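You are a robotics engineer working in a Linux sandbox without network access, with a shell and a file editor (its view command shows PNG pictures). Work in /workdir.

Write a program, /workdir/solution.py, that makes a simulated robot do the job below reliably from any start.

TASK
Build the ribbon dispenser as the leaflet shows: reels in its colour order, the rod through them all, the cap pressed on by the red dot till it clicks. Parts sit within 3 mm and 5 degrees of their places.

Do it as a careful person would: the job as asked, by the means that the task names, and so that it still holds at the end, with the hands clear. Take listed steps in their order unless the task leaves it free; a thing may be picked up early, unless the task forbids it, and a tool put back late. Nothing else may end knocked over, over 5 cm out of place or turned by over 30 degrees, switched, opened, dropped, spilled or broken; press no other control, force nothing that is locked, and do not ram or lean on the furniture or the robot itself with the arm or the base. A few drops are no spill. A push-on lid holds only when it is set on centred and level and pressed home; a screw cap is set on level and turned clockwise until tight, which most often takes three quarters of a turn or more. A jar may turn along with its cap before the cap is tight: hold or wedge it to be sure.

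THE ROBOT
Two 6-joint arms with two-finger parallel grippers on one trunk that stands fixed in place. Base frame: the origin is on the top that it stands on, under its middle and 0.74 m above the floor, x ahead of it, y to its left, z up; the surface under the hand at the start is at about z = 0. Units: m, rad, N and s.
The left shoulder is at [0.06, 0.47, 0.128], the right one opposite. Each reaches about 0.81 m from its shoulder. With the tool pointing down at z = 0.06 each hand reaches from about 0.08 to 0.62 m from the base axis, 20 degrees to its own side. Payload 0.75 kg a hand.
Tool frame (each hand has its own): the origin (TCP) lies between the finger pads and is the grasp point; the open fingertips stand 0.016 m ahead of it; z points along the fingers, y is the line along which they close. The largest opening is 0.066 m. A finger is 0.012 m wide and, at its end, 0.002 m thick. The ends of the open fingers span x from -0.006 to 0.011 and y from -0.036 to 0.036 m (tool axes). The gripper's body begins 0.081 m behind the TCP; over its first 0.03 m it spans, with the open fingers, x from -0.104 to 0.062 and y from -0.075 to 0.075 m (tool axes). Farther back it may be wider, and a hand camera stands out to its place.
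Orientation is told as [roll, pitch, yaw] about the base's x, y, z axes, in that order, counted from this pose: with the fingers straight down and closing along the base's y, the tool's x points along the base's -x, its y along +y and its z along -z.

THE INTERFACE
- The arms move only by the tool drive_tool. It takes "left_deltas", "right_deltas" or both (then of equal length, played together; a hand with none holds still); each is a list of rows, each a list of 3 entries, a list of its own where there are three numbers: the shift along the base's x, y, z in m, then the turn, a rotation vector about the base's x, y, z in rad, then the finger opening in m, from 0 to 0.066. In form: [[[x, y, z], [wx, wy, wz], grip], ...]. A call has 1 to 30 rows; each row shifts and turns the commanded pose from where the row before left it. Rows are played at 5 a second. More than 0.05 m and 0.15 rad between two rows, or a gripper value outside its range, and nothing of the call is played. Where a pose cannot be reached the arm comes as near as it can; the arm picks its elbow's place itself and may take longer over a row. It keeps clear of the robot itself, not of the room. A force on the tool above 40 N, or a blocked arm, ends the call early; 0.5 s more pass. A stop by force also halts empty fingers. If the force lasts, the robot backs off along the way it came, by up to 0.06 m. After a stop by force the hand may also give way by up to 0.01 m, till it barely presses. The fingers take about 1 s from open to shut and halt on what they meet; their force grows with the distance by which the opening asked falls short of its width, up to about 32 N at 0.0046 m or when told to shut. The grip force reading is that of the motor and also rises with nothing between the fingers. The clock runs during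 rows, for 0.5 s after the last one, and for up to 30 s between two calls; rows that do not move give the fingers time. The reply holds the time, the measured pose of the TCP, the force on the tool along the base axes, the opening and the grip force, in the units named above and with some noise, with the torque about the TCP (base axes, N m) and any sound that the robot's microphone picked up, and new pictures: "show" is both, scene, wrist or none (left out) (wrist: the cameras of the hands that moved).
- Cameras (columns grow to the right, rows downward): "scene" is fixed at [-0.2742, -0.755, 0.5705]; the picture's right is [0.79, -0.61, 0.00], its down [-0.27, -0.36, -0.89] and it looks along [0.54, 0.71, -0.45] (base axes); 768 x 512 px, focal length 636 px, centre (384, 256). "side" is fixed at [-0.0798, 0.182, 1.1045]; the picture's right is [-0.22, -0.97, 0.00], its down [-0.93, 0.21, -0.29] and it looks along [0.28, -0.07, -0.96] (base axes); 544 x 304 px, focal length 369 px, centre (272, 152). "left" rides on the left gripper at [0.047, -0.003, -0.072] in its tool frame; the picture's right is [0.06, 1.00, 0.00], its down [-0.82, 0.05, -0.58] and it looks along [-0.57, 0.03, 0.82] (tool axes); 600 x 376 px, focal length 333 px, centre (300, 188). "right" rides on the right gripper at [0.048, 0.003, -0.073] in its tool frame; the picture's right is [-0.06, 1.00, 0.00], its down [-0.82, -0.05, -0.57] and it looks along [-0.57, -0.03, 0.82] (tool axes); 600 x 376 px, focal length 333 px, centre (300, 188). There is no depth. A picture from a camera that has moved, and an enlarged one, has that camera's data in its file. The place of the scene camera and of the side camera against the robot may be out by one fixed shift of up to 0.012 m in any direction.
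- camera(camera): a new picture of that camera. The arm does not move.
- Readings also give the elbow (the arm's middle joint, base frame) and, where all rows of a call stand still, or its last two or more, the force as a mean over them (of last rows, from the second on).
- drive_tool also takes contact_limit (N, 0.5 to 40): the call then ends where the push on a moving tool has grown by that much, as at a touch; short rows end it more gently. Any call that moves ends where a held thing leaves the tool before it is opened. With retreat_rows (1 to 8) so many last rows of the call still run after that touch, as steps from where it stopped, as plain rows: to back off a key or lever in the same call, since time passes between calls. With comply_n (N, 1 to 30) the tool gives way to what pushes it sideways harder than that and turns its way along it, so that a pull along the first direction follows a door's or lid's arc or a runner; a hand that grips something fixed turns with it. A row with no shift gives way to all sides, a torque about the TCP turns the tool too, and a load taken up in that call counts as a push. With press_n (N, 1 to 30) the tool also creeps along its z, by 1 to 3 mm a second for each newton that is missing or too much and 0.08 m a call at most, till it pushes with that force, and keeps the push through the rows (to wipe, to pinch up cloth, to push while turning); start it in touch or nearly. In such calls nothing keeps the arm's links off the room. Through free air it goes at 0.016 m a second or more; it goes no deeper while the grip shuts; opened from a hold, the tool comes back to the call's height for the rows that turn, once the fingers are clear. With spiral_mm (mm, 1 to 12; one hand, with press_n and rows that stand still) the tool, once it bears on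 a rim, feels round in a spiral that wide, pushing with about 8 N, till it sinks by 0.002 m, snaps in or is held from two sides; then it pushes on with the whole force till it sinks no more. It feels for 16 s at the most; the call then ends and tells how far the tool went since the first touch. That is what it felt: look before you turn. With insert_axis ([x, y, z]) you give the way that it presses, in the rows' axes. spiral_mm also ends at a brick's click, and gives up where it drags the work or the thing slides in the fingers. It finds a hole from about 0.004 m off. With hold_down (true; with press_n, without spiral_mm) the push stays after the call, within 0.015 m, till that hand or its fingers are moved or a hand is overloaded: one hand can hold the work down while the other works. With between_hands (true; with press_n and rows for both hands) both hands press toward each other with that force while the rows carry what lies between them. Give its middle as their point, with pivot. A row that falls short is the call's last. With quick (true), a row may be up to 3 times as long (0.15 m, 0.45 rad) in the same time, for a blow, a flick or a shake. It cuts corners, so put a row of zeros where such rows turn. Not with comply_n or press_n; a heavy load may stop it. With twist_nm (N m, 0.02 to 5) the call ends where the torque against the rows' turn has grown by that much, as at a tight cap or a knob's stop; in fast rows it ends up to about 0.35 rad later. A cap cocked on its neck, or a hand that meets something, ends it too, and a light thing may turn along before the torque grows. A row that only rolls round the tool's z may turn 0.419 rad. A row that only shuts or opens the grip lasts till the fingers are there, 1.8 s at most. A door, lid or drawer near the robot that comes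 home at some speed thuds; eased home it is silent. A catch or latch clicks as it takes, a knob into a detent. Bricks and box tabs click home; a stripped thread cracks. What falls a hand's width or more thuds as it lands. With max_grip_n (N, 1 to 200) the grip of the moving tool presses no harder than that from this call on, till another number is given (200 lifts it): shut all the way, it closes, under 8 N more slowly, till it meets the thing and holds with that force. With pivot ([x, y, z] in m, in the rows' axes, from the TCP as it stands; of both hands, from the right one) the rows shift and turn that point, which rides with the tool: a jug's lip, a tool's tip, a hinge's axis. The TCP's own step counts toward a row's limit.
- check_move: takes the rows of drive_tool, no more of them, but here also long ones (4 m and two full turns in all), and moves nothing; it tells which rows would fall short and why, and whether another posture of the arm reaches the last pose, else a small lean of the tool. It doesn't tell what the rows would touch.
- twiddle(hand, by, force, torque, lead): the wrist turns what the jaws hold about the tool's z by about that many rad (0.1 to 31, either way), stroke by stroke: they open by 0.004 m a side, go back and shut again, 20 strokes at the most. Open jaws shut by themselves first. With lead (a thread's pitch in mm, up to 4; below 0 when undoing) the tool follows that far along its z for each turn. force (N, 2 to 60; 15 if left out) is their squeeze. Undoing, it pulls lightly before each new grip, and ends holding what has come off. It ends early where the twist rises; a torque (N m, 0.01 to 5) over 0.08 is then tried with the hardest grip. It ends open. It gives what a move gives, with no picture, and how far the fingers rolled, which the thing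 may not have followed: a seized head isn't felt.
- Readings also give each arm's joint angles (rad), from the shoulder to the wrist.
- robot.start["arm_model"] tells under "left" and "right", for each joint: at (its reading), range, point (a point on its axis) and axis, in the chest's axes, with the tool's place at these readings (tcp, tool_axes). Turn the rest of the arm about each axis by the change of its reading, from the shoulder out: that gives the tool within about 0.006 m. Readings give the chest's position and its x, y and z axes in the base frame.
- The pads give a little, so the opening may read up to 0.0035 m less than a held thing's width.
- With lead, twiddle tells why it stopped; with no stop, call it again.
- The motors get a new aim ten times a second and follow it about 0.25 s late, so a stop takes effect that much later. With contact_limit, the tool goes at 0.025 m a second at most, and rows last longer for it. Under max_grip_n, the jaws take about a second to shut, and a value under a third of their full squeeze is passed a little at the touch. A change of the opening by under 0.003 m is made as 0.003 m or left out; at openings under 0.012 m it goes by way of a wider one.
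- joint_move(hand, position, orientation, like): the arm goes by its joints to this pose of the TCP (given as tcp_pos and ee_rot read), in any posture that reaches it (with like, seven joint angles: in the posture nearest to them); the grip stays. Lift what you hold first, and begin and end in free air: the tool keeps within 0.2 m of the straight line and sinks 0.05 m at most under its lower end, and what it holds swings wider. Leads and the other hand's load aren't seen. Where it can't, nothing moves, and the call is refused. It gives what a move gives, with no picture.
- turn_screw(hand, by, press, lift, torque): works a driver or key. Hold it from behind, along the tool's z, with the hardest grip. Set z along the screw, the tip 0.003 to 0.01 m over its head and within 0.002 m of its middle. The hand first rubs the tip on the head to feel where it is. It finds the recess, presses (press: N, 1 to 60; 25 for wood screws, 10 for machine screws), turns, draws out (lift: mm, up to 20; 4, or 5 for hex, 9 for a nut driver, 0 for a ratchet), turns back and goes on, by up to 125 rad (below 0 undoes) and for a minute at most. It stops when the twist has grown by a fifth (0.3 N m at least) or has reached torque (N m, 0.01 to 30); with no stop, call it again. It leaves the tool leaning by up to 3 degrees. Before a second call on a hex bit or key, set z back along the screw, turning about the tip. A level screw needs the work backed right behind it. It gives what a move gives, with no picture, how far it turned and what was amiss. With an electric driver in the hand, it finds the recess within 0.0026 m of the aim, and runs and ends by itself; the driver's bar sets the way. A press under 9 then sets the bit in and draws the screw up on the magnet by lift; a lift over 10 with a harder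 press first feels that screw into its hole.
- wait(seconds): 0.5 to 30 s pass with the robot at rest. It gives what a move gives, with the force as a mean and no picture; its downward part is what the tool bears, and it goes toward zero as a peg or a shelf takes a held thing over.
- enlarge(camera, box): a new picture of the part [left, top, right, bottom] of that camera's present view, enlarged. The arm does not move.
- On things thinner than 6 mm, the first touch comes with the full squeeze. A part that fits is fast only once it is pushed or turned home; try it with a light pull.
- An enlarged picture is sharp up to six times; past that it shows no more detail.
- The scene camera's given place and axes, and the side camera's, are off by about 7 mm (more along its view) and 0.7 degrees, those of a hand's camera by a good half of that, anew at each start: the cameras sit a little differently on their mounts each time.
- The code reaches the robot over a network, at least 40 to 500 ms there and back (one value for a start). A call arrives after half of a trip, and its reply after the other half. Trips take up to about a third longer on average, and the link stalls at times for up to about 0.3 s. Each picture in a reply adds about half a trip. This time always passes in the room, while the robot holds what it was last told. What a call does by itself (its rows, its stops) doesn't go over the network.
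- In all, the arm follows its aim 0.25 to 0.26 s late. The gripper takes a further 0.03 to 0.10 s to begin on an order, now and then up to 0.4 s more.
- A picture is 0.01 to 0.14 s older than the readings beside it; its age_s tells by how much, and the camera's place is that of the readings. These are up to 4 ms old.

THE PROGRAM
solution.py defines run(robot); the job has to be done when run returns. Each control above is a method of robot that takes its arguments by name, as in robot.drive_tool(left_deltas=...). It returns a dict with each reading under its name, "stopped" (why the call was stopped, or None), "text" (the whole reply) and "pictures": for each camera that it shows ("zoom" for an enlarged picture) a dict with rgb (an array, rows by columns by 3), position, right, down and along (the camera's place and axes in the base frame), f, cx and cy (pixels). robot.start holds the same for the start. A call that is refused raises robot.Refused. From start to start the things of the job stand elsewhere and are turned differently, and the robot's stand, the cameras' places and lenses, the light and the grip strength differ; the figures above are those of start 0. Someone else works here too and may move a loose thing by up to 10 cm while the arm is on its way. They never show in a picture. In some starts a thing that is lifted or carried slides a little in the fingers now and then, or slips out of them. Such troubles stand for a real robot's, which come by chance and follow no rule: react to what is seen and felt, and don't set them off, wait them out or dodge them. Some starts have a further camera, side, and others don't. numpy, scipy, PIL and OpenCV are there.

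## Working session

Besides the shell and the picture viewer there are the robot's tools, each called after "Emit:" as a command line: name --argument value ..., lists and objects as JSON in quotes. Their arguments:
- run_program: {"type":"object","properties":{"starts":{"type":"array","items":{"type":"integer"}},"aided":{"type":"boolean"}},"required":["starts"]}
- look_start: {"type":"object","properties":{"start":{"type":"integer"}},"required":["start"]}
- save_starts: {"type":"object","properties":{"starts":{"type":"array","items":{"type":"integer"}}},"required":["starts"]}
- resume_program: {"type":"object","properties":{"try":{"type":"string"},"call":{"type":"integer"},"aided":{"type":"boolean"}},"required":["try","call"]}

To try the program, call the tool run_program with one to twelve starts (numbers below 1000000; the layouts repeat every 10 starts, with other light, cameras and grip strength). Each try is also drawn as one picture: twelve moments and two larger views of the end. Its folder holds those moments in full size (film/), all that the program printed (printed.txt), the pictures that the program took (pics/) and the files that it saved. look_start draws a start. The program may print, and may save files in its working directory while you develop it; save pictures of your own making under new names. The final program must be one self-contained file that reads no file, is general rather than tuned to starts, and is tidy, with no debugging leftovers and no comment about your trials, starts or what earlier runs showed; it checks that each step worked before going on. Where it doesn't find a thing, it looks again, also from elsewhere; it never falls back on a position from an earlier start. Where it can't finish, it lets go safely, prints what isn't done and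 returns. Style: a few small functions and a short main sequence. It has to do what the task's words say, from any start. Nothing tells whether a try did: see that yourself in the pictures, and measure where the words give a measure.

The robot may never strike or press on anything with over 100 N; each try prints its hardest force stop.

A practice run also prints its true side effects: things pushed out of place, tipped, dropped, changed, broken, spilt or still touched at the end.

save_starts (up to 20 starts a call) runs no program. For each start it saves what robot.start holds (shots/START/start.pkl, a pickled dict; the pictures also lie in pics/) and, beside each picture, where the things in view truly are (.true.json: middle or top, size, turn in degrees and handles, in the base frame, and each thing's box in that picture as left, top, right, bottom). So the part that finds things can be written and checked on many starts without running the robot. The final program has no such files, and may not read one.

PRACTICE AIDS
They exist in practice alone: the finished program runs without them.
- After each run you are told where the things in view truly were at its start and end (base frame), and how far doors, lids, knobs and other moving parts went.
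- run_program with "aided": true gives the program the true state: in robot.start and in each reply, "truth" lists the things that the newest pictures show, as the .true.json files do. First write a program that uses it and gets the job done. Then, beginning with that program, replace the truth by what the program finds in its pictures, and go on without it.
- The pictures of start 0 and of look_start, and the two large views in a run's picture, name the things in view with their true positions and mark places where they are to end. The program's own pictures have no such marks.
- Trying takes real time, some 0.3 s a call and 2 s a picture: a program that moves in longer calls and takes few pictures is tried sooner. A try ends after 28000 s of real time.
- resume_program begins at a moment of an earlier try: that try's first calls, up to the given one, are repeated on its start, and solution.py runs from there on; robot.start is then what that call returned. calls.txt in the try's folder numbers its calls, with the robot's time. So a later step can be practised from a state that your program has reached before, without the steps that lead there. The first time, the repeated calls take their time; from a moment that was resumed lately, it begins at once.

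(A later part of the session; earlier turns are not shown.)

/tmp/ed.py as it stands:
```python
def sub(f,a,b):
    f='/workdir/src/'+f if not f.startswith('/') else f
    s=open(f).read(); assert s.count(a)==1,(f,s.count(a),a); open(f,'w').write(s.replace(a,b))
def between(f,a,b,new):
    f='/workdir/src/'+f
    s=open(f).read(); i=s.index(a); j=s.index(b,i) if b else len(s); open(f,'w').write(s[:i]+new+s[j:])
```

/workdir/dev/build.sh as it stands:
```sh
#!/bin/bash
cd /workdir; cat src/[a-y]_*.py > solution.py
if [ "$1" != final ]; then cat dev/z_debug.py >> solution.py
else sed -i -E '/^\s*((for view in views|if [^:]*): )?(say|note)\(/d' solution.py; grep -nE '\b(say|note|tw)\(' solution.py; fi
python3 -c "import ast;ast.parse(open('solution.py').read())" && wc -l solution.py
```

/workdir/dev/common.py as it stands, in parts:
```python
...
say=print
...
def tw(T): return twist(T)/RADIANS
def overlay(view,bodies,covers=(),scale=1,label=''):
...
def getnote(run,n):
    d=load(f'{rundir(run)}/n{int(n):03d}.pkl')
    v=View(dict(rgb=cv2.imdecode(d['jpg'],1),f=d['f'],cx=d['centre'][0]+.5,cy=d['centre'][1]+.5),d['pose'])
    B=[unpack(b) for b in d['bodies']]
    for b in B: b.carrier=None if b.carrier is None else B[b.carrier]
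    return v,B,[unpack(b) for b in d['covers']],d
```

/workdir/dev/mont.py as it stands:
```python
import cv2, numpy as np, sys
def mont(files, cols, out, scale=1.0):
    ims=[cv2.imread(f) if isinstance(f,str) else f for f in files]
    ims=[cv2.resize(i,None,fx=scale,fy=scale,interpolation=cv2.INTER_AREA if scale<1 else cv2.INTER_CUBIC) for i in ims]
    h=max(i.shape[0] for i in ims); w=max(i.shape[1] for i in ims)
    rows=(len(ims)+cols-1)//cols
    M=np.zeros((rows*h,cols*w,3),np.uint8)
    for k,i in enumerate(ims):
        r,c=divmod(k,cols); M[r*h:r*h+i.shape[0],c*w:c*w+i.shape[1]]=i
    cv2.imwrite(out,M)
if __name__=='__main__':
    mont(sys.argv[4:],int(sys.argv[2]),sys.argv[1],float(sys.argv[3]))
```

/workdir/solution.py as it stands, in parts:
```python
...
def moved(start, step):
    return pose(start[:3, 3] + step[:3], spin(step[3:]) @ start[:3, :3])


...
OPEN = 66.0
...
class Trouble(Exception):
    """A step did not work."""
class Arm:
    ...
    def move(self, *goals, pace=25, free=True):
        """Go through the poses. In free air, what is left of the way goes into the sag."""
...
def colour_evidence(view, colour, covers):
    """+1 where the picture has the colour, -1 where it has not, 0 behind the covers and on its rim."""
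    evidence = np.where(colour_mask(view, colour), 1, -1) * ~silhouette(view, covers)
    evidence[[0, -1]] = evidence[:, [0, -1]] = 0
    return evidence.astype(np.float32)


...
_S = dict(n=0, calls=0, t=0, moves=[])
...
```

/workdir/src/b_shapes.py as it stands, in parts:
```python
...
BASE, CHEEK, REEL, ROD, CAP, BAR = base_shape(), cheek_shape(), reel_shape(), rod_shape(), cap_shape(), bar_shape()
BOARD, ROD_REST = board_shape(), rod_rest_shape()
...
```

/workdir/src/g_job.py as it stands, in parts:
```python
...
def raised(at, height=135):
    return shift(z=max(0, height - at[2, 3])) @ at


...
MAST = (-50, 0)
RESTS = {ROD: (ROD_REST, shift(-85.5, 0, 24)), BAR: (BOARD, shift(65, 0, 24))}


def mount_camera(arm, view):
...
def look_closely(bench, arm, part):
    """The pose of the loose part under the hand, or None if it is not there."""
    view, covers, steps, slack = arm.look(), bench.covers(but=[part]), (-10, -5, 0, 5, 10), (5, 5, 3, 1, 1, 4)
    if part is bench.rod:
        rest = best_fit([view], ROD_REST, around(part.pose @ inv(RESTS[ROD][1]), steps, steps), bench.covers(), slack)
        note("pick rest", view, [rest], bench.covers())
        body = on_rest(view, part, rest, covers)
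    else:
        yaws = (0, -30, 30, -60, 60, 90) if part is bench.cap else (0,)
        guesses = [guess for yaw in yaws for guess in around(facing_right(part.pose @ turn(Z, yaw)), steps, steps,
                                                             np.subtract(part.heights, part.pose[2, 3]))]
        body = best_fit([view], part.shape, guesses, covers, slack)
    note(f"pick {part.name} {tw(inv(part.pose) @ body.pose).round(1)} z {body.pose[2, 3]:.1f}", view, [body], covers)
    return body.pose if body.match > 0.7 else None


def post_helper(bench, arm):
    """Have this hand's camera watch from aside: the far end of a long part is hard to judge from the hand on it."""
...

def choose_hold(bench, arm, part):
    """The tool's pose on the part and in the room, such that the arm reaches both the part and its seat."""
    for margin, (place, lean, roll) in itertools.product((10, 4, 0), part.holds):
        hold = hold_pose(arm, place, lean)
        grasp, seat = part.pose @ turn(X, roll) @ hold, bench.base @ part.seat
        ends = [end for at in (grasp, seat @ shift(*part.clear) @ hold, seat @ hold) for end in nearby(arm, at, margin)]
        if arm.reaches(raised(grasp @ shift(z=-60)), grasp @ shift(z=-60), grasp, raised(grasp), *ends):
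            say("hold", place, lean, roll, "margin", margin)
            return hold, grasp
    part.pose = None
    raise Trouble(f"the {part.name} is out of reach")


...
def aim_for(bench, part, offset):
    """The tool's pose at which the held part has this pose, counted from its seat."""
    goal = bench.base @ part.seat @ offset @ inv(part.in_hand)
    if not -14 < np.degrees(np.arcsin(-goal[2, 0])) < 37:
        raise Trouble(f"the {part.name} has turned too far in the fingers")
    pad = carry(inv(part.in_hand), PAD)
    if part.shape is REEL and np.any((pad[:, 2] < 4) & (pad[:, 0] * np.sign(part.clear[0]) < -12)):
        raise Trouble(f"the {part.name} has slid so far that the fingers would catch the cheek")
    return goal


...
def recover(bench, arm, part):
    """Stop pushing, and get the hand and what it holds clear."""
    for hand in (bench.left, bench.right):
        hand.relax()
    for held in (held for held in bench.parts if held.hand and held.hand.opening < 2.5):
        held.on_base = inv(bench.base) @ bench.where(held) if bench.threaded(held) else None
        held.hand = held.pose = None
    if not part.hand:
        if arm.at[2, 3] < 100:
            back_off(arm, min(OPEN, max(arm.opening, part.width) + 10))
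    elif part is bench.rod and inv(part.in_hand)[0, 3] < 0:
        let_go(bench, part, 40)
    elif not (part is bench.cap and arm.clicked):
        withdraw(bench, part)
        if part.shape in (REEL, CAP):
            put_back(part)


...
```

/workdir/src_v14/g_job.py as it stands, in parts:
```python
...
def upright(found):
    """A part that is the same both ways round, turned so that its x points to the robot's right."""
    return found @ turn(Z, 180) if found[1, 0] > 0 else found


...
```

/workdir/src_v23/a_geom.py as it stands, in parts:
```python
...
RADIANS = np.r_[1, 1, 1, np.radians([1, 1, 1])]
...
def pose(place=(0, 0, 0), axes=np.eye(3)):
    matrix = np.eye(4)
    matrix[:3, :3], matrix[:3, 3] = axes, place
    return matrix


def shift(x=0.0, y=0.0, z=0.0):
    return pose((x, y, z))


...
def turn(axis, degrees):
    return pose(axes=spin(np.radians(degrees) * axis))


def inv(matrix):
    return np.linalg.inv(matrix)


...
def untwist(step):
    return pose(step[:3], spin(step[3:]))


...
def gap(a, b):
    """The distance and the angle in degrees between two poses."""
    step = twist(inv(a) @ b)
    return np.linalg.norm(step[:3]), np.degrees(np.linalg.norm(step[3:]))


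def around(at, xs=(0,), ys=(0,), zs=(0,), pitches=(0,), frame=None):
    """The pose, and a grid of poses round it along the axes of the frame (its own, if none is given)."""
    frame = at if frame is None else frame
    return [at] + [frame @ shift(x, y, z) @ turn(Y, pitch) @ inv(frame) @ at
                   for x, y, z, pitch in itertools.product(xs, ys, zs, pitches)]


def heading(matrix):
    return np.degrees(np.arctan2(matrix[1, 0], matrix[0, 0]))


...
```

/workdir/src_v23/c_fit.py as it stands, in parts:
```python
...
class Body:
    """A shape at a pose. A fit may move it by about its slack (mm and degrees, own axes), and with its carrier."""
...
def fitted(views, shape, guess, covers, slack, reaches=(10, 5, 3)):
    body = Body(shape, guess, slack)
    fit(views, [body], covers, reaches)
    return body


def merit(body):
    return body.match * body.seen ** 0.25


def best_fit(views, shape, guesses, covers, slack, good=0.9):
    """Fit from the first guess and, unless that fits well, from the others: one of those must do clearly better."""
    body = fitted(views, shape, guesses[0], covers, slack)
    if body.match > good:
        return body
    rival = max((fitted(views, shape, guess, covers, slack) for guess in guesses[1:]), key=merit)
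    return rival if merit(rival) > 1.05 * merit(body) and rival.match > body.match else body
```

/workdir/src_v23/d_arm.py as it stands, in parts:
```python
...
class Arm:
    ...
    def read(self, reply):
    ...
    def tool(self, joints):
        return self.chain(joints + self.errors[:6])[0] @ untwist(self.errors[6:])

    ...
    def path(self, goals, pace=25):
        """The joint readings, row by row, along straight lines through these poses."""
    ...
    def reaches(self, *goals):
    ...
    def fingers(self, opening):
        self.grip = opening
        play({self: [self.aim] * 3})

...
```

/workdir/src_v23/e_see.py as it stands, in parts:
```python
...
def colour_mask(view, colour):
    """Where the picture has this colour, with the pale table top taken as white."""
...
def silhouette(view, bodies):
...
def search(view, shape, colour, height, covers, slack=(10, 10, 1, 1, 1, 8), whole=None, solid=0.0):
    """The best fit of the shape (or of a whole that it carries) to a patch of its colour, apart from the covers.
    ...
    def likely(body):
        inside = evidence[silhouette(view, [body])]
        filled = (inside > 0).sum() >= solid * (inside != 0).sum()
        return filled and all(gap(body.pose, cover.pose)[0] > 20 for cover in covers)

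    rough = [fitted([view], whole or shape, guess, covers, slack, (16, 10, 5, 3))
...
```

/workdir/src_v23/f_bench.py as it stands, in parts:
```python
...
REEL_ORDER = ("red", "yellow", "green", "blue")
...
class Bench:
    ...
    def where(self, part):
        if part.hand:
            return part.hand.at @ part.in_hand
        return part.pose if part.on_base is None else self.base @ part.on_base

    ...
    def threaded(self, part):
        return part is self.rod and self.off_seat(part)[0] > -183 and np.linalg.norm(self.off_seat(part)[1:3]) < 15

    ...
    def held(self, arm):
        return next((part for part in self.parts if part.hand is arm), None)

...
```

View /workdir/dev/m1.png

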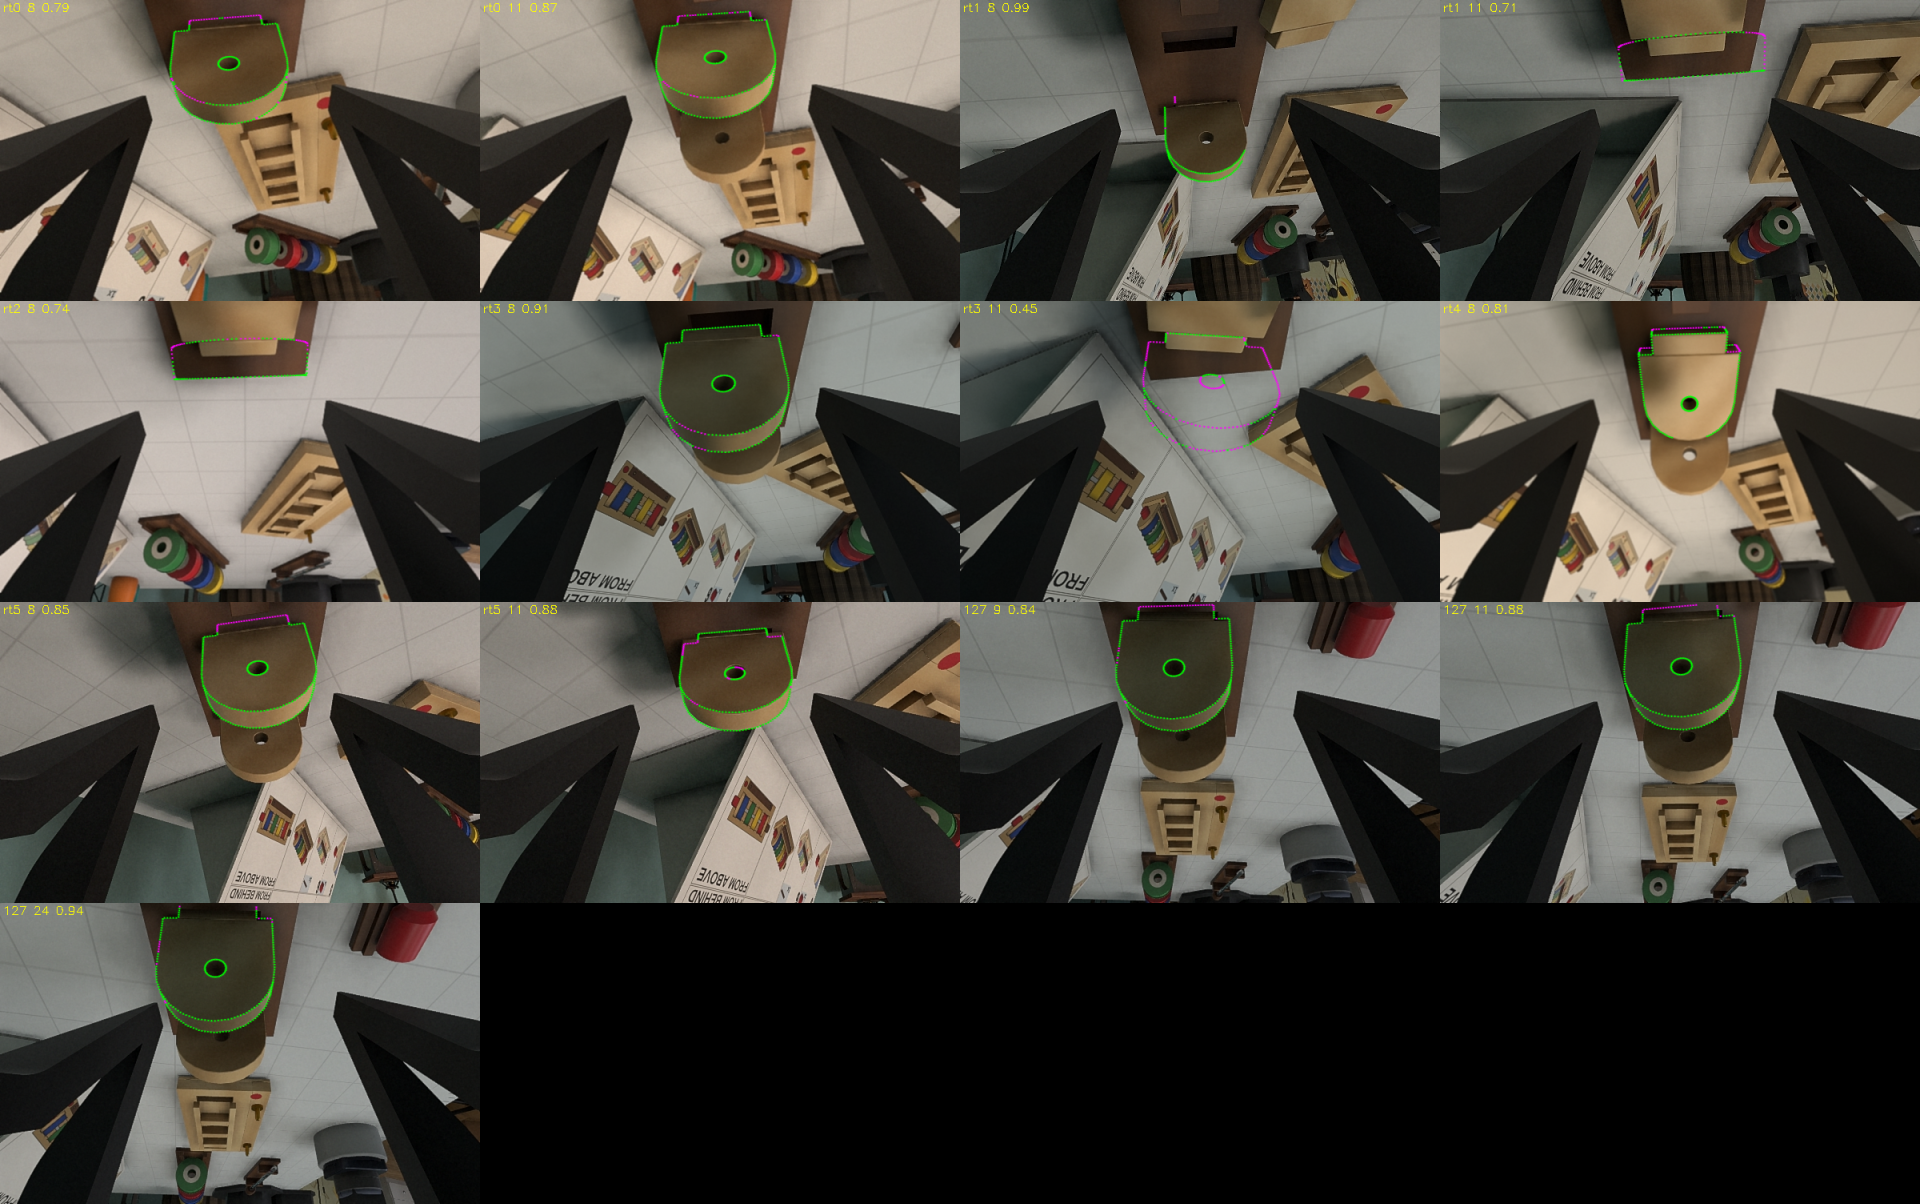

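View /workdir/dev/m2.png

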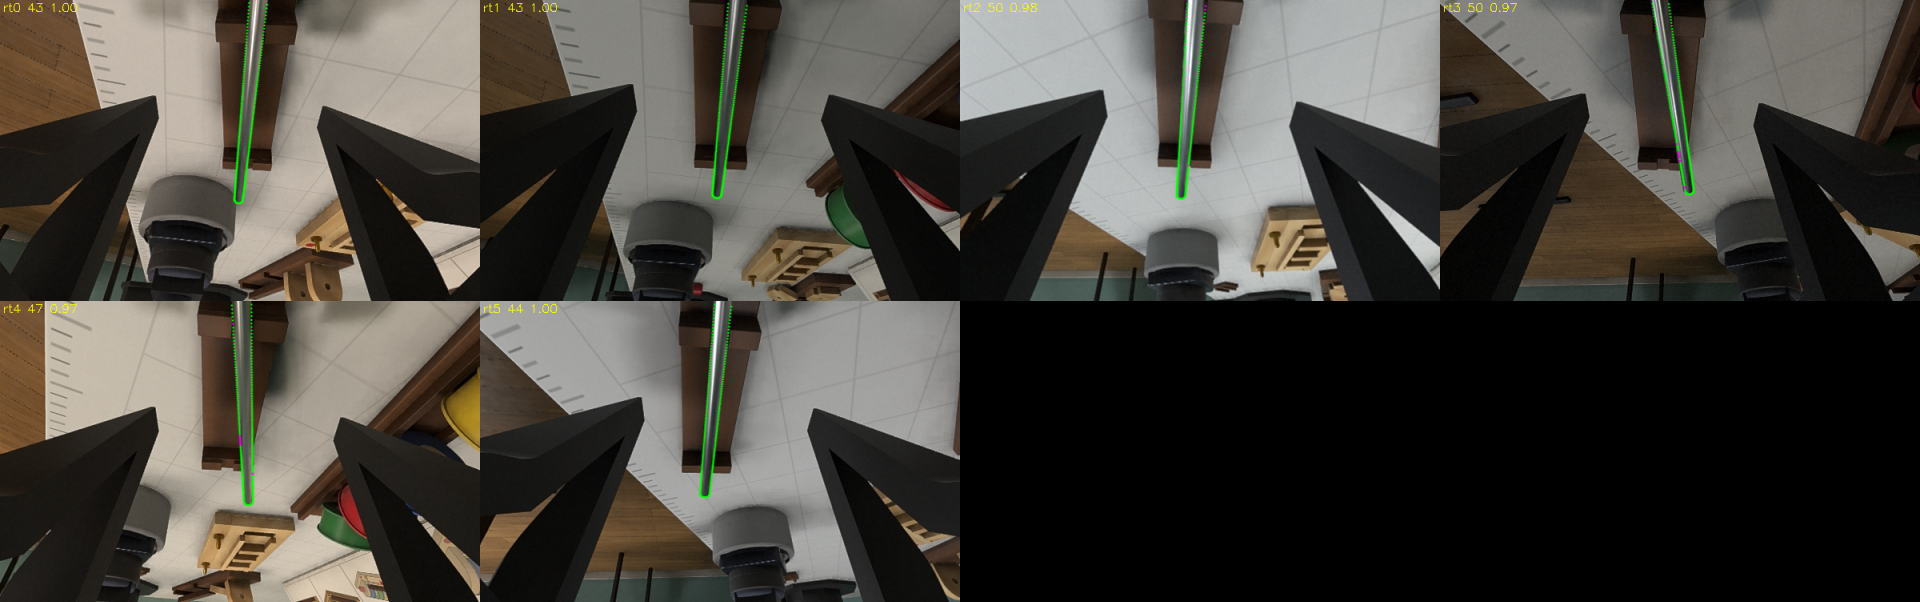

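```bash
cd /workdir && python3 - <<'E'
exec(open('/tmp/ed.py').read())
s=open('/workdir/src/c_fit.py').read()
s+='''

def apart(body, covers):
    return all(gap(body.pose, cover.pose)[0] > 20 for cover in covers)


def scatter_fit(view, shape, at, covers, spread):
    """Fit a thing that may have tumbled by about this much, from ever closer scatters round the best fit so far."""
    middle, random = pose(shape.dots[:, :3].mean(axis=0)), np.random.default_rng(0)
    body = Body(shape, at)
    for share in (1, 1, 0.5, 0.25):
        steps = random.normal(size=(50, 6)) * share * RADIANS * spread
        rivals = [fitted([view], shape, body.pose @ middle @ untwist(step) @ inv(middle), covers,
                         0.5 + np.divide(spread, 2), (16, 10, 5, 3)) for step in steps]
        body = max([body, *(rival for rival in rivals if apart(rival, covers))], key=merit)
    return body
'''
open('/workdir/src/c_fit.py','w').write(s)
sub('e_see.py','''        filled = (inside > 0).sum() >= solid * (inside != 0).sum()
        return filled and all(gap(body.pose, cover.pose)[0] > 20 for cover in covers)
''','''        return (inside > 0).sum() >= solid * (inside != 0).sum() and apart(body, covers)
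''')
sub('g_job.py','''BAR: (BOARD, shift(65, 0, 24))}
''','''BAR: (BOARD, shift(65, 0, 24))}
TUMBLES = {CHEEK: (10, 6, 5, 0, 10, 8), REEL: (12, 6, 3, 0, 6, 12), ROD: (8, 8, 0, 0, 0, 6), BAR: (8, 8, 3, 3, 0, 6)}
''')
E
cat > dev/t_roam.py <<'E'
from common import *
import time,re
items=[]
for run in sorted(glob.glob('/workdir/runs/035_start*')):
    for l in open(run+'/log.txt'):
        m=re.search(r'#(\d+) dropped (.*?) \[',l)
        if m and any(k in m[2] for k in sys.argv[1].split(',')): items.append((run,int(m[1])))
if 'cheek' in sys.argv[1]: items+=[('034_start127',9),('034_start127',11),('034_start127',24)]
ims=[]
for run,n in items[:int(sys.argv[2]) if len(sys.argv)>2 else 99]:
    v,B,C,d=getnote(run,n); t=time.time(); S=B[0].shape; st=(-10,-5,0,5,10)
    b0=best_fit([v],S,around(B[0].pose,st,st,(0,-10)),C,(5,5,3,1,1,4))
    b=scatter_fit(v,S,B[0].pose,C,TUMBLES[S])
    print(run[-8:],n,B[0].name,f'{b0.match:.2f}/{b0.seen:.0f} -> {b.match:.2f}/{b.seen:.0f} x{merit(b)/merit(b0):.2f}',tw(inv(B[0].pose)@b.pose).round(1),'z',b.pose[2,3].round(1),round(time.time()-t,1))
    ims.append(overlay(v,[b],C,1,f'{run[-3:]} {n} {b.match:.2f}'))
mont(ims,6,f'/workdir/dev/{sys.argv[3] if len(sys.argv)>3 else "m1"}.png',0.53)
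E
cd dev; (python3 t_roam.py reel,bar 99 m1 > /tmp/a.txt &  python3 t_roam.py rod,cheek 99 m2 > /tmp/b.txt; wait); cat /tmp/a.txt /tmp/b.txt
```

```text
5_start0 20 BAR 0.90/121 -> 0.94/172 x1.14 [-1.3  0.7  0.4  4.6  0.  -0.7] z 25.0 3.8
5_start0 31 REEL 0.96/309 -> 0.96/310 x1.00 [11.7  2.  -0.3 -0.1  1.4  0.1] z 38.8 10.1
5_start0 34 REEL 0.93/309 -> 0.93/310 x1.00 [ 8.6  1.6  1.3  1.  -8.2 10.1] z 39.5 10.4
5_start0 37 REEL 0.46/307 -> 0.94/295 x2.03 [-10.8   2.3   4.7   2.9 -19.6  14.6] z 43.1 9.2
5_start1 20 BAR 0.98/123 -> 0.98/176 x1.10 [ 0.1  0.5 -1.7  4.3 -0.4 -0.5] z 23.3 3.5
5_start1 31 REEL 0.98/354 -> 0.98/354 x1.00 [ 6.1 -7.6  0.8 -0.6  2.4  6.2] z 41.7 10.8
5_start1 34 REEL 0.95/342 -> 0.96/342 x1.01 [ 8.1 -2.7  0.4 -0.4 -4.2 -0. ] z 39.3 10.8
5_start1 37 REEL 0.48/356 -> 0.96/344 x1.97 [16.3 -0.7  1.1  0.4  1.1 -3. ] z 41.9 10.6
5_start2 25 BAR 0.70/172 -> 0.82/174 x1.18 [-11.1  -5.  -14.5   3.   -0.5  -2.4] z 11.7 4.0
5_start2 36 REEL 0.97/340 -> 0.97/340 x1.00 [11.9 -0.8 -0.1 -0.3  1.3  3. ] z 37.9 9.3
5_start2 41 REEL 0.96/348 -> 0.96/348 x1.00 [ 9.9 -0.4 -0.3 -0.2  1.9  0.1] z 38.6 10.3
5_start2 44 REEL 0.97/352 -> 0.97/352 x1.00 [ 4.2 -0.7  0.4  0.3 -2.2 -1. ] z 37.6 8.5
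5_start3 38 REEL 0.97/317 -> 0.97/318 x1.00 [ 9.6 -1.4  0.  -0.2  0.2 -1.8] z 39.3 10.2
5_start3 41 REEL 0.95/324 -> 0.96/322 x1.00 [11.8 -2.3  0.3 -0.2  1.4  2.6] z 39.1 10.5
5_start3 44 REEL 0.94/321 -> 0.94/321 x1.00 [10.3 -0.1  0.5  0.  -1.   0.3] z 39.3 10.3
5_start4 24 BAR 0.90/121 -> 0.94/173 x1.14 [ 0.7 -1.  -2.1  4.1 -0.3 -0.3] z 22.0 3.4
5_start4 35 REEL 0.99/331 -> 0.99/331 x1.00 [10.3 -2.1  0.8 -0.4 -2.6 -3.4] z 39.1 10.8
5_start4 38 REEL 0.38/282 -> 0.96/218 x2.36 [-11.   -1.6   1.6  -2.  -46.5  -0.3] z 40.6 9.0
5_start4 41 REEL 0.96/342 -> 0.96/342 x1.00 [10.2 -3.4  0.  -0.1  1.7  1.7] z 38.8 10.6
5_start5 21 BAR 0.97/120 -> 0.98/173 x1.11 [ 0.7 -0.3 -0.1  3.8 -0.4 -0.3] z 23.8 3.6
5_start5 32 REEL 0.97/318 -> 0.97/319 x1.00 [ 9.2 -6.1  0.3 -0.  -2.3 -2.5] z 39.0 10.9
5_start5 35 REEL 0.96/323 -> 0.96/324 x1.00 [10.  -2.6 -0.4 -0.2  1.8  0.5] z 38.8 10.8
5_start5 38 REEL 0.96/324 -> 0.97/327 x1.00 [11.8 -1.7 -0.1 -0.1  1.  -1.9] z 38.6 10.5
5_start0 8 CHEEK 0.79/180 -> 0.80/179 x1.00 [ 0.7  4.6  0.1  1.9  1.2 -1.8] z 48.9 4.1
5_start0 11 CHEEK 0.87/180 -> 0.87/180 x1.00 [ 2.9  1.3 -0.5  0.4  2.2 -0.3] z 50.5 4.1
5_start0 43 ROD 1.00/127 -> 1.00/127 x1.00 [ 6.1  4.4  1.7 -0.1 -0.8  0.3] z 25.6 6.4
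5_start1 8 CHEEK 0.41/158 -> 0.45/161 x1.09 [14.9  0.2  6.3  0.4 18.   0.7] z 54.7 4.2
5_start1 11 CHEEK 0.37/155 -> 0.72/91 x1.70 [26.2 -3.4 15.  -1.7 39.2  0.8] z 62.7 3.7
5_start1 43 ROD 1.00/122 -> 1.00/124 x1.00 [ 0.6  1.9  0.6  0.   0.1 -0.2] z 24.6 5.1
5_start2 8 CHEEK 0.31/150 -> 0.49/127 x1.53 [ 31.9   1.5  -5.7   0.6 -12.3  -5.3] z 45.7 3.4
5_start2 50 ROD 0.95/123 -> 0.97/123 x1.02 [-6.5 -1.3  0.8  0.  -0.3 -1.4] z 21.7 5.0
5_start3 8 CHEEK 0.91/202 -> 0.91/201 x1.00 [-1.7 -0.8 10.4  0.3 -2.4  0.1] z 60.9 4.2
5_start3 11 CHEEK 0.34/185 -> 0.44/193 x1.30 [ 1.7 -3.9 15.6  0.5  6.4 -8.1] z 64.9 4.2
5_start3 50 ROD 0.63/121 -> 0.95/123 x1.51 [ 4.4 -9.2 -0.6 -0.1  0.9  9.2] z 23.3 6.4
5_start4 8 CHEEK 0.46/174 -> 0.82/154 x1.73 [-31.4  -0.6 -15.9   0.1 -73.2  -3.9] z 33.3 4.2
5_start4 47 ROD 0.83/122 -> 0.97/127 x1.18 [-7.9 -7.6  0.5 -0.  -0.4  6. ] z 23.2 6.3
5_start5 8 CHEEK 0.85/181 -> 0.86/181 x1.00 [ 0.6 -6.6 -0.7  1.2 -2.5  3.3] z 49.6 4.3
5_start5 11 CHEEK 0.87/173 -> 0.88/173 x1.02 [-1.9 -6.  -0.3 -0.5  2.8  0.9] z 49.2 4.3
5_start5 44 ROD 0.99/123 -> 0.95/123 x0.96 [-11.6  -3.4   0.6   0.   -0.6  -1.7] z 23.4 6.3
start127 9 CHEEK 0.67/181 -> 0.92/174 x1.36 [ -3.5  -0.6   1.7   0.2 -12.5   1.6] z 49.9 4.0
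start127 11 CHEEK 0.82/190 -> 0.88/191 x1.07 [-0.4 -0.  -1.4 -1.1 -6.6  2.2] z 49.9 4.4
start127 24 CHEEK 0.64/184 -> 0.94/171 x1.45 [ -2.6   0.2   1.9  -0.6 -13.2  -3.5] z 50.2 4.1
```

View /workdir/dev/m1.png

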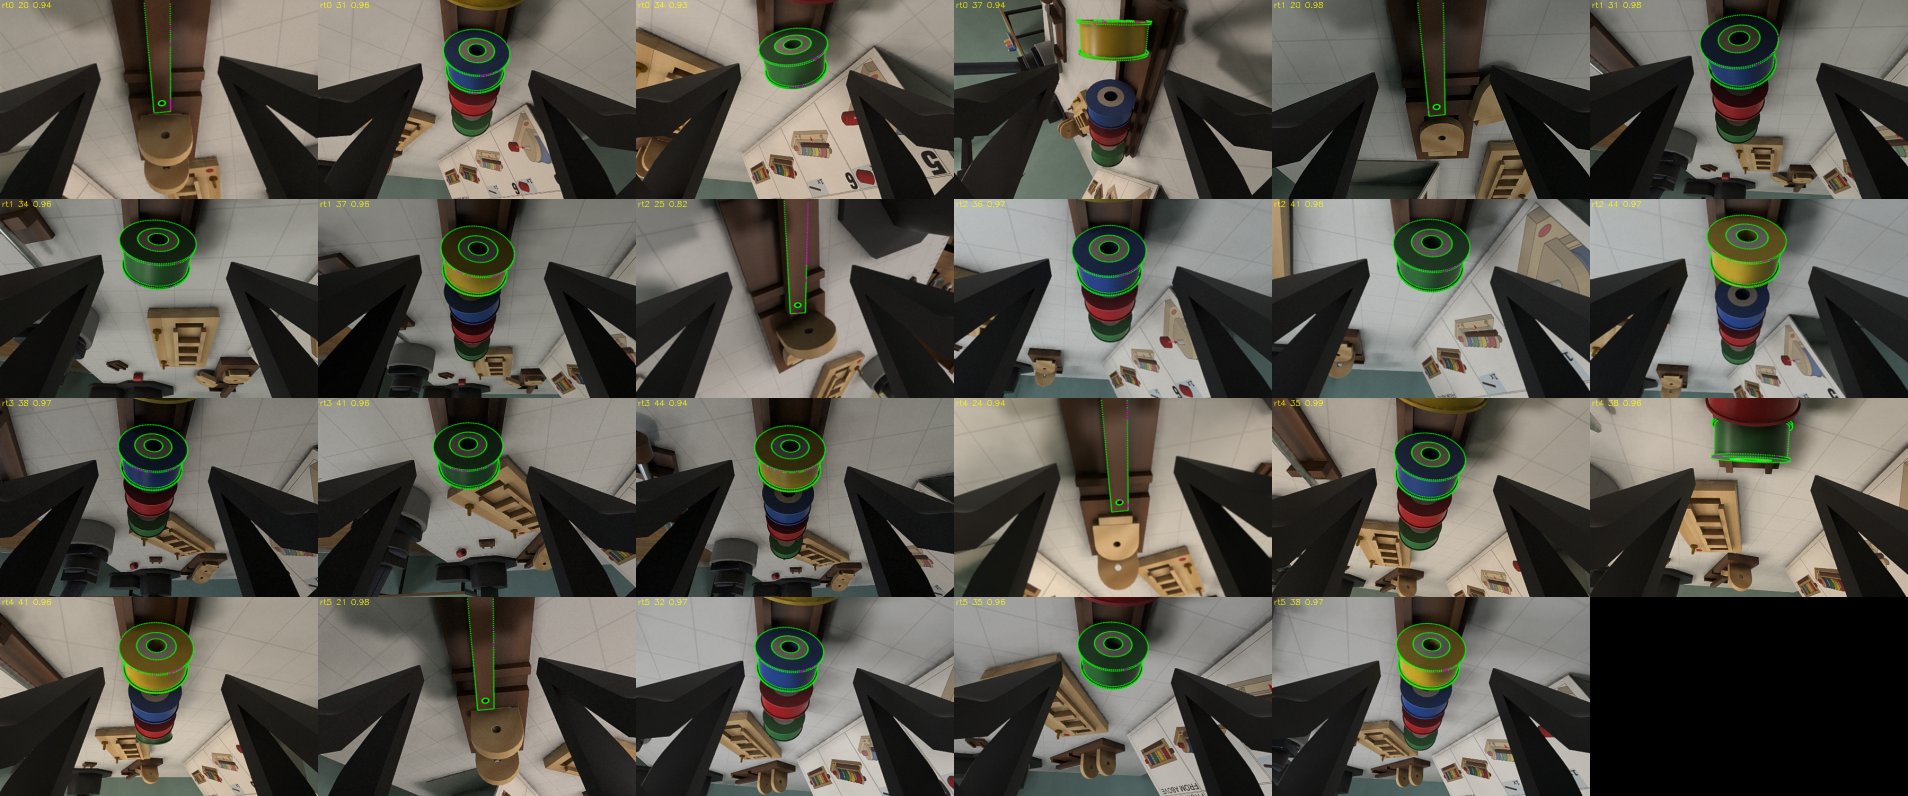

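```bash
cd /workdir && python3 - <<'E'
exec(open('/tmp/ed.py').read())
sub('g_job.py',"BAR: (8, 8, 3, 3, 0, 6)}","BAR: (8, 8, 0, 0, 0, 6)}")
sub('g_job.py','''        body = best_fit([view], part.shape, guesses, covers, slack)
''','''        body = best_fit([view], part.shape, guesses, covers, slack)
    if body.match < 0.85 and part.shape in TUMBLES:
        rival = scatter_fit(view, part.shape, part.pose, covers, TUMBLES[part.shape])
        say("   scatter", body.match, rival.match, merit(rival) / max(merit(body), 0.01))
        body = rival if rival.match > max(0.8, body.match + 0.05) else body
''')
sub('g_job.py','''def choose_hold(''','''def upright(tool):
    """Whether the hand and its camera stay clear of what stands round the fingers."""
    return -14 < np.degrees(np.arcsin(-tool[2, 0])) < 37


def choose_hold(''')
sub('g_job.py',"    if not -14 < np.degrees(np.arcsin(-goal[2, 0])) < 37:\n","    if not upright(goal):\n")
sub('g_job.py','''        if arm.reaches(raised(grasp @ shift(z=-60)), grasp @ shift(z=-60), grasp, raised(grasp), *ends):
''','''        above = grasp @ shift(z=-60)
        if upright(grasp) and arm.reaches(raised(above), above, grasp, raised(grasp), *ends):
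''')
sub('g_job.py','''        held.on_base = inv(bench.base) @ bench.where(held) if bench.threaded(held) else None
        held.hand = held.pose = None
''','''        last = bench.where(held)
        held.on_base = inv(bench.base) @ last if bench.threaded(held) else None
        held.hand, held.pose = None, shift(*last[:2, 3], held.heights[0]) @ turn(Z, heading(last))
''')
E
cat > /tmp/p.py <<'E'
import sys,re,glob; sys.path.insert(0,'dev')
from common import *
R={}
for run in sorted(glob.glob('/workdir/runs/03[2-4]_start*')+glob.glob('/workdir/runs/027_start*')):
    if not os.path.exists(run+'/log.txt'): continue
    for l in open(run+'/log.txt'):
        m=re.search(r'#(\d+) pick (?:(\w+) reel|cap) ',l)
        if m:
            v,B,C,d=getnote(run,m[1])
            if B[0].match<0.7: continue
            s=silhouette(v,B)&~silhouette(v,C)
            own=m[2] or 'cap'
            for c in REEL_ORDER: R.setdefault((own,c),[]).append(colour_mask(v,c)[s].mean())
for k,x in R.items(): print(k,len(x),np.round([min(x),np.median(x),max(x)],2))
E
python3 /tmp/p.py
```

```text
('blue', 'red') 25 [0. 0. 0.]
('blue', 'yellow') 25 [0.   0.   0.77]
('blue', 'green') 25 [0. 0. 0.]
('blue', 'blue') 25 [0.   0.67 0.85]
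('green', 'red') 21 [0.   0.   0.72]
('green', 'yellow') 21 [0. 0. 0.]
('green', 'green') 21 [0.04 0.63 0.79]
('green', 'blue') 21 [0. 0. 0.]
('yellow', 'red') 20 [0. 0. 0.]
('yellow', 'yellow') 20 [0.82 0.83 0.94]
('yellow', 'green') 20 [0. 0. 0.]
('yellow', 'blue') 20 [0. 0. 0.]
('red', 'red') 24 [0.77  nan 0.83]
('red', 'yellow') 24 [ 0. nan  0.]
('red', 'green') 24 [ 0. nan  0.]
('red', 'blue') 24 [ 0. nan  0.]
('cap', 'red') 28 [0.9  0.95 0.97]
('cap', 'yellow') 28 [0. 0. 0.]
('cap', 'green') 28 [0. 0. 0.]
('cap', 'blue') 28 [0. 0. 0.]/tmp/p.py:13: RuntimeWarning: Mean of empty slice.
  for c in REEL_ORDER: R.setdefault((own,c),[]).append(colour_mask(v,c)[s].mean())
numpy/_core/_methods.py:144: RuntimeWarning: invalid value encountered in scalar divide
  ret = ret.dtype.type(ret / rcount)
```

```bash
cd /workdir && cat > /tmp/p.py <<'E'
import sys,re,glob; sys.path.insert(0,'dev')
from common import *
for run in sorted(glob.glob('/workdir/runs/0[1-3]*_start*')):
    if not os.path.exists(run+'/log.txt') or '035' in run: continue
    for l in open(run+'/log.txt'):
        m=re.search(r'#(\d+) pick (\w+) reel ',l)
        if m:
            try: v,B,C,d=getnote(run,m[1])
            except Exception: continue
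            if B[0].match<0.7: continue
            s=silhouette(v,B)&~silhouette(v,C)
            f={c:round(float(colour_mask(v,c)[s].mean()),2) if s.any() else -1 for c in REEL_ORDER}
            if f[m[2]]<0.4: print(run[-12:],l[:130].strip(),f)
E
python3 /tmp/p.py 2>/dev/null
```

```text
/019_start37 [c229 t419 p46] #85 pick red reel [ 1.5  0.3 -1.2 -0.2 -0.2 -0. ] z 47.2 ['REEL 0.99/153 [ 1.5  0.3 -1.2 -0.2 -0.2 -0. ]'] {'red': -1, 'yellow': -1, 'green': -1, 'blue': -1}
/019_start38 [c140 t251 p32] #50 pick blue reel [ 2.1  0.1 -5.8 -0.   0.8  0.5] z 47.5 ['REEL 0.94/331 [ 2.1  0.1 -5.8 -0.   0.8  0.5]'] {'red': 0.0, 'yellow': 0.0, 'green': 0.0, 'blue': 0.0}
/026_start42 [c294 t528 p45] #106 pick red reel [ 0.2 -0.3 -0.1 -0.3  0.1  0.1] z 47.6 ['REEL 0.99/209 [ 0.2 -0.3 -0.1 -0.3  0.1  0.1]'] {'red': -1, 'yellow': -1, 'green': -1, 'blue': -1}
/026_start48 [c141 t265 p33] #50 pick green reel [ 1.5  2.2 -0.5 -0.2  0.7 -0.4] z 37.7 ['REEL 0.89/360 [ 1.5  2.2 -0.5 -0.2  0.7 -0.4]'] {'red': 0.0, 'yellow': 0.01, 'green': 0.35, 'blue': 0.0}
033_start108 [c221 t421 p77] #83 pick red reel [ 1.1 -0.1 -1.  -0.3 -0.3 -0.1] z 47.3 ['REEL 0.99/208 [ 1.1 -0.1 -1.  -0.3 -0.3 -0.1]'] {'red': -1, 'yellow': -1, 'green': -1, 'blue': -1}
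033_start111 [c217 t451 p61] #62 pick blue reel [-14.7 -11.6  -8.7   0.1   0.2   0.2] z 28.9 ['REEL 0.84/61 [-4.7 -1.6  1.   0.1  0.2  0.2]'] {'red': 0.0, 'yellow': 0.77, 'green': 0.0, 'blue': 0.0}
033_start111 [c225 t464 p62] #63 pick blue reel [-6.3  2.2  5.8  0.  -0.7  3.4] z 34.8 ['REEL 0.92/88 [-6.3  2.2  5.8  0.  -0.7  3.4]'] {'red': 0.0, 'yellow': 0.73, 'green': 0.0, 'blue': 0.0}
033_start111 [c231 t468 p63] #64 pick blue reel [-1.6  1.2  3.8  0.1 -1.1 -0.1] z 38.5 ['REEL 0.93/317 [-1.6  1.2  3.8  0.1 -1.1 -0.1]'] {'red': 0.0, 'yellow': 0.63, 'green': 0.0, 'blue': 0.0}
033_start111 [c272 t561 p78] #69 pick blue reel [-0.6  0.  -0.2 -0.2  1.1 -0.3] z 38.3 ['REEL 0.96/339 [-0.6  0.  -0.2 -0.2  1.1 -0.3]'] {'red': 0.0, 'yellow': 0.51, 'green': 0.0, 'blue': 0.0}
033_start111 [c314 t644 p89] #83 pick green reel [-2.1  0.8 -0.5 -0.1  0.6 -1.2] z 37.2 ['REEL 0.71/329 [-2.1  0.8 -0.5 -0.1  0.6 -1.2]'] {'red': 0.72, 'yellow': 0.0, 'green': 0.04, 'blue': 0.0}
033_start119 [c137 t252 p34] #51 pick green reel [ 1.   2.4  0.5 -0.   0.8 -0.8] z 38.1 ['REEL 0.92/342 [ 1.   2.4  0.5 -0.   0.8 -0.8]'] {'red': 0.0, 'yellow': 0.0, 'green': 0.32, 'blue': 0.0}
```

```bash
cd /workdir && python3 - <<'E'
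exec(open('/tmp/ed.py').read())
sub('g_job.py','''    return body.pose if body.match > 0.7 else None
''','''    mistaken = any(colour_evidence(view, colour, covers)[silhouette(view, [body])].sum() > 0
                   for colour in REEL_ORDER if part.shape is REEL and colour != part.colour)
    return body.pose if body.match > 0.7 and not mistaken else None
''')
E
cat > dev/t_drop2.py <<'E'

_pick0 = pick
def pick(bench, arm, part):
    _pick0(bench, arm, part)
    robot = arm.robot
    seed = int(abs(robot.start['left_tcp_pos'][0]) * 1e4) + int(abs(robot.start['right_tcp_pos'][0]) * 1e4)
    rng = _S.setdefault('rng', np.random.default_rng(seed))
    chance = {'cheek': 0.2, 'cap': 0.0, 'rod': 1, 'guide bar': 1}.get(part.name, 0.6)
    if not getattr(part, 'tested', False) and rng.random() < chance:
        arm.move(moved(arm.at, rng.normal(size=6) * [2, 2, 2, 1.5, 1.5, 1.5] * RADIANS), free=False)
        arm.fingers(min(OPEN, part.width + 5)); robot.wait(seconds=1); arm.fingers(0)
        part.tested = True
        raise Trouble("TEST DROP")
    part.tested = True
E
dev/build.sh && cat dev/t_drop2.py >> solution.py; awk 'length>120' src/*.py | grep -vE '\b(say|note)\('
```

```text
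1432 solution.py
```

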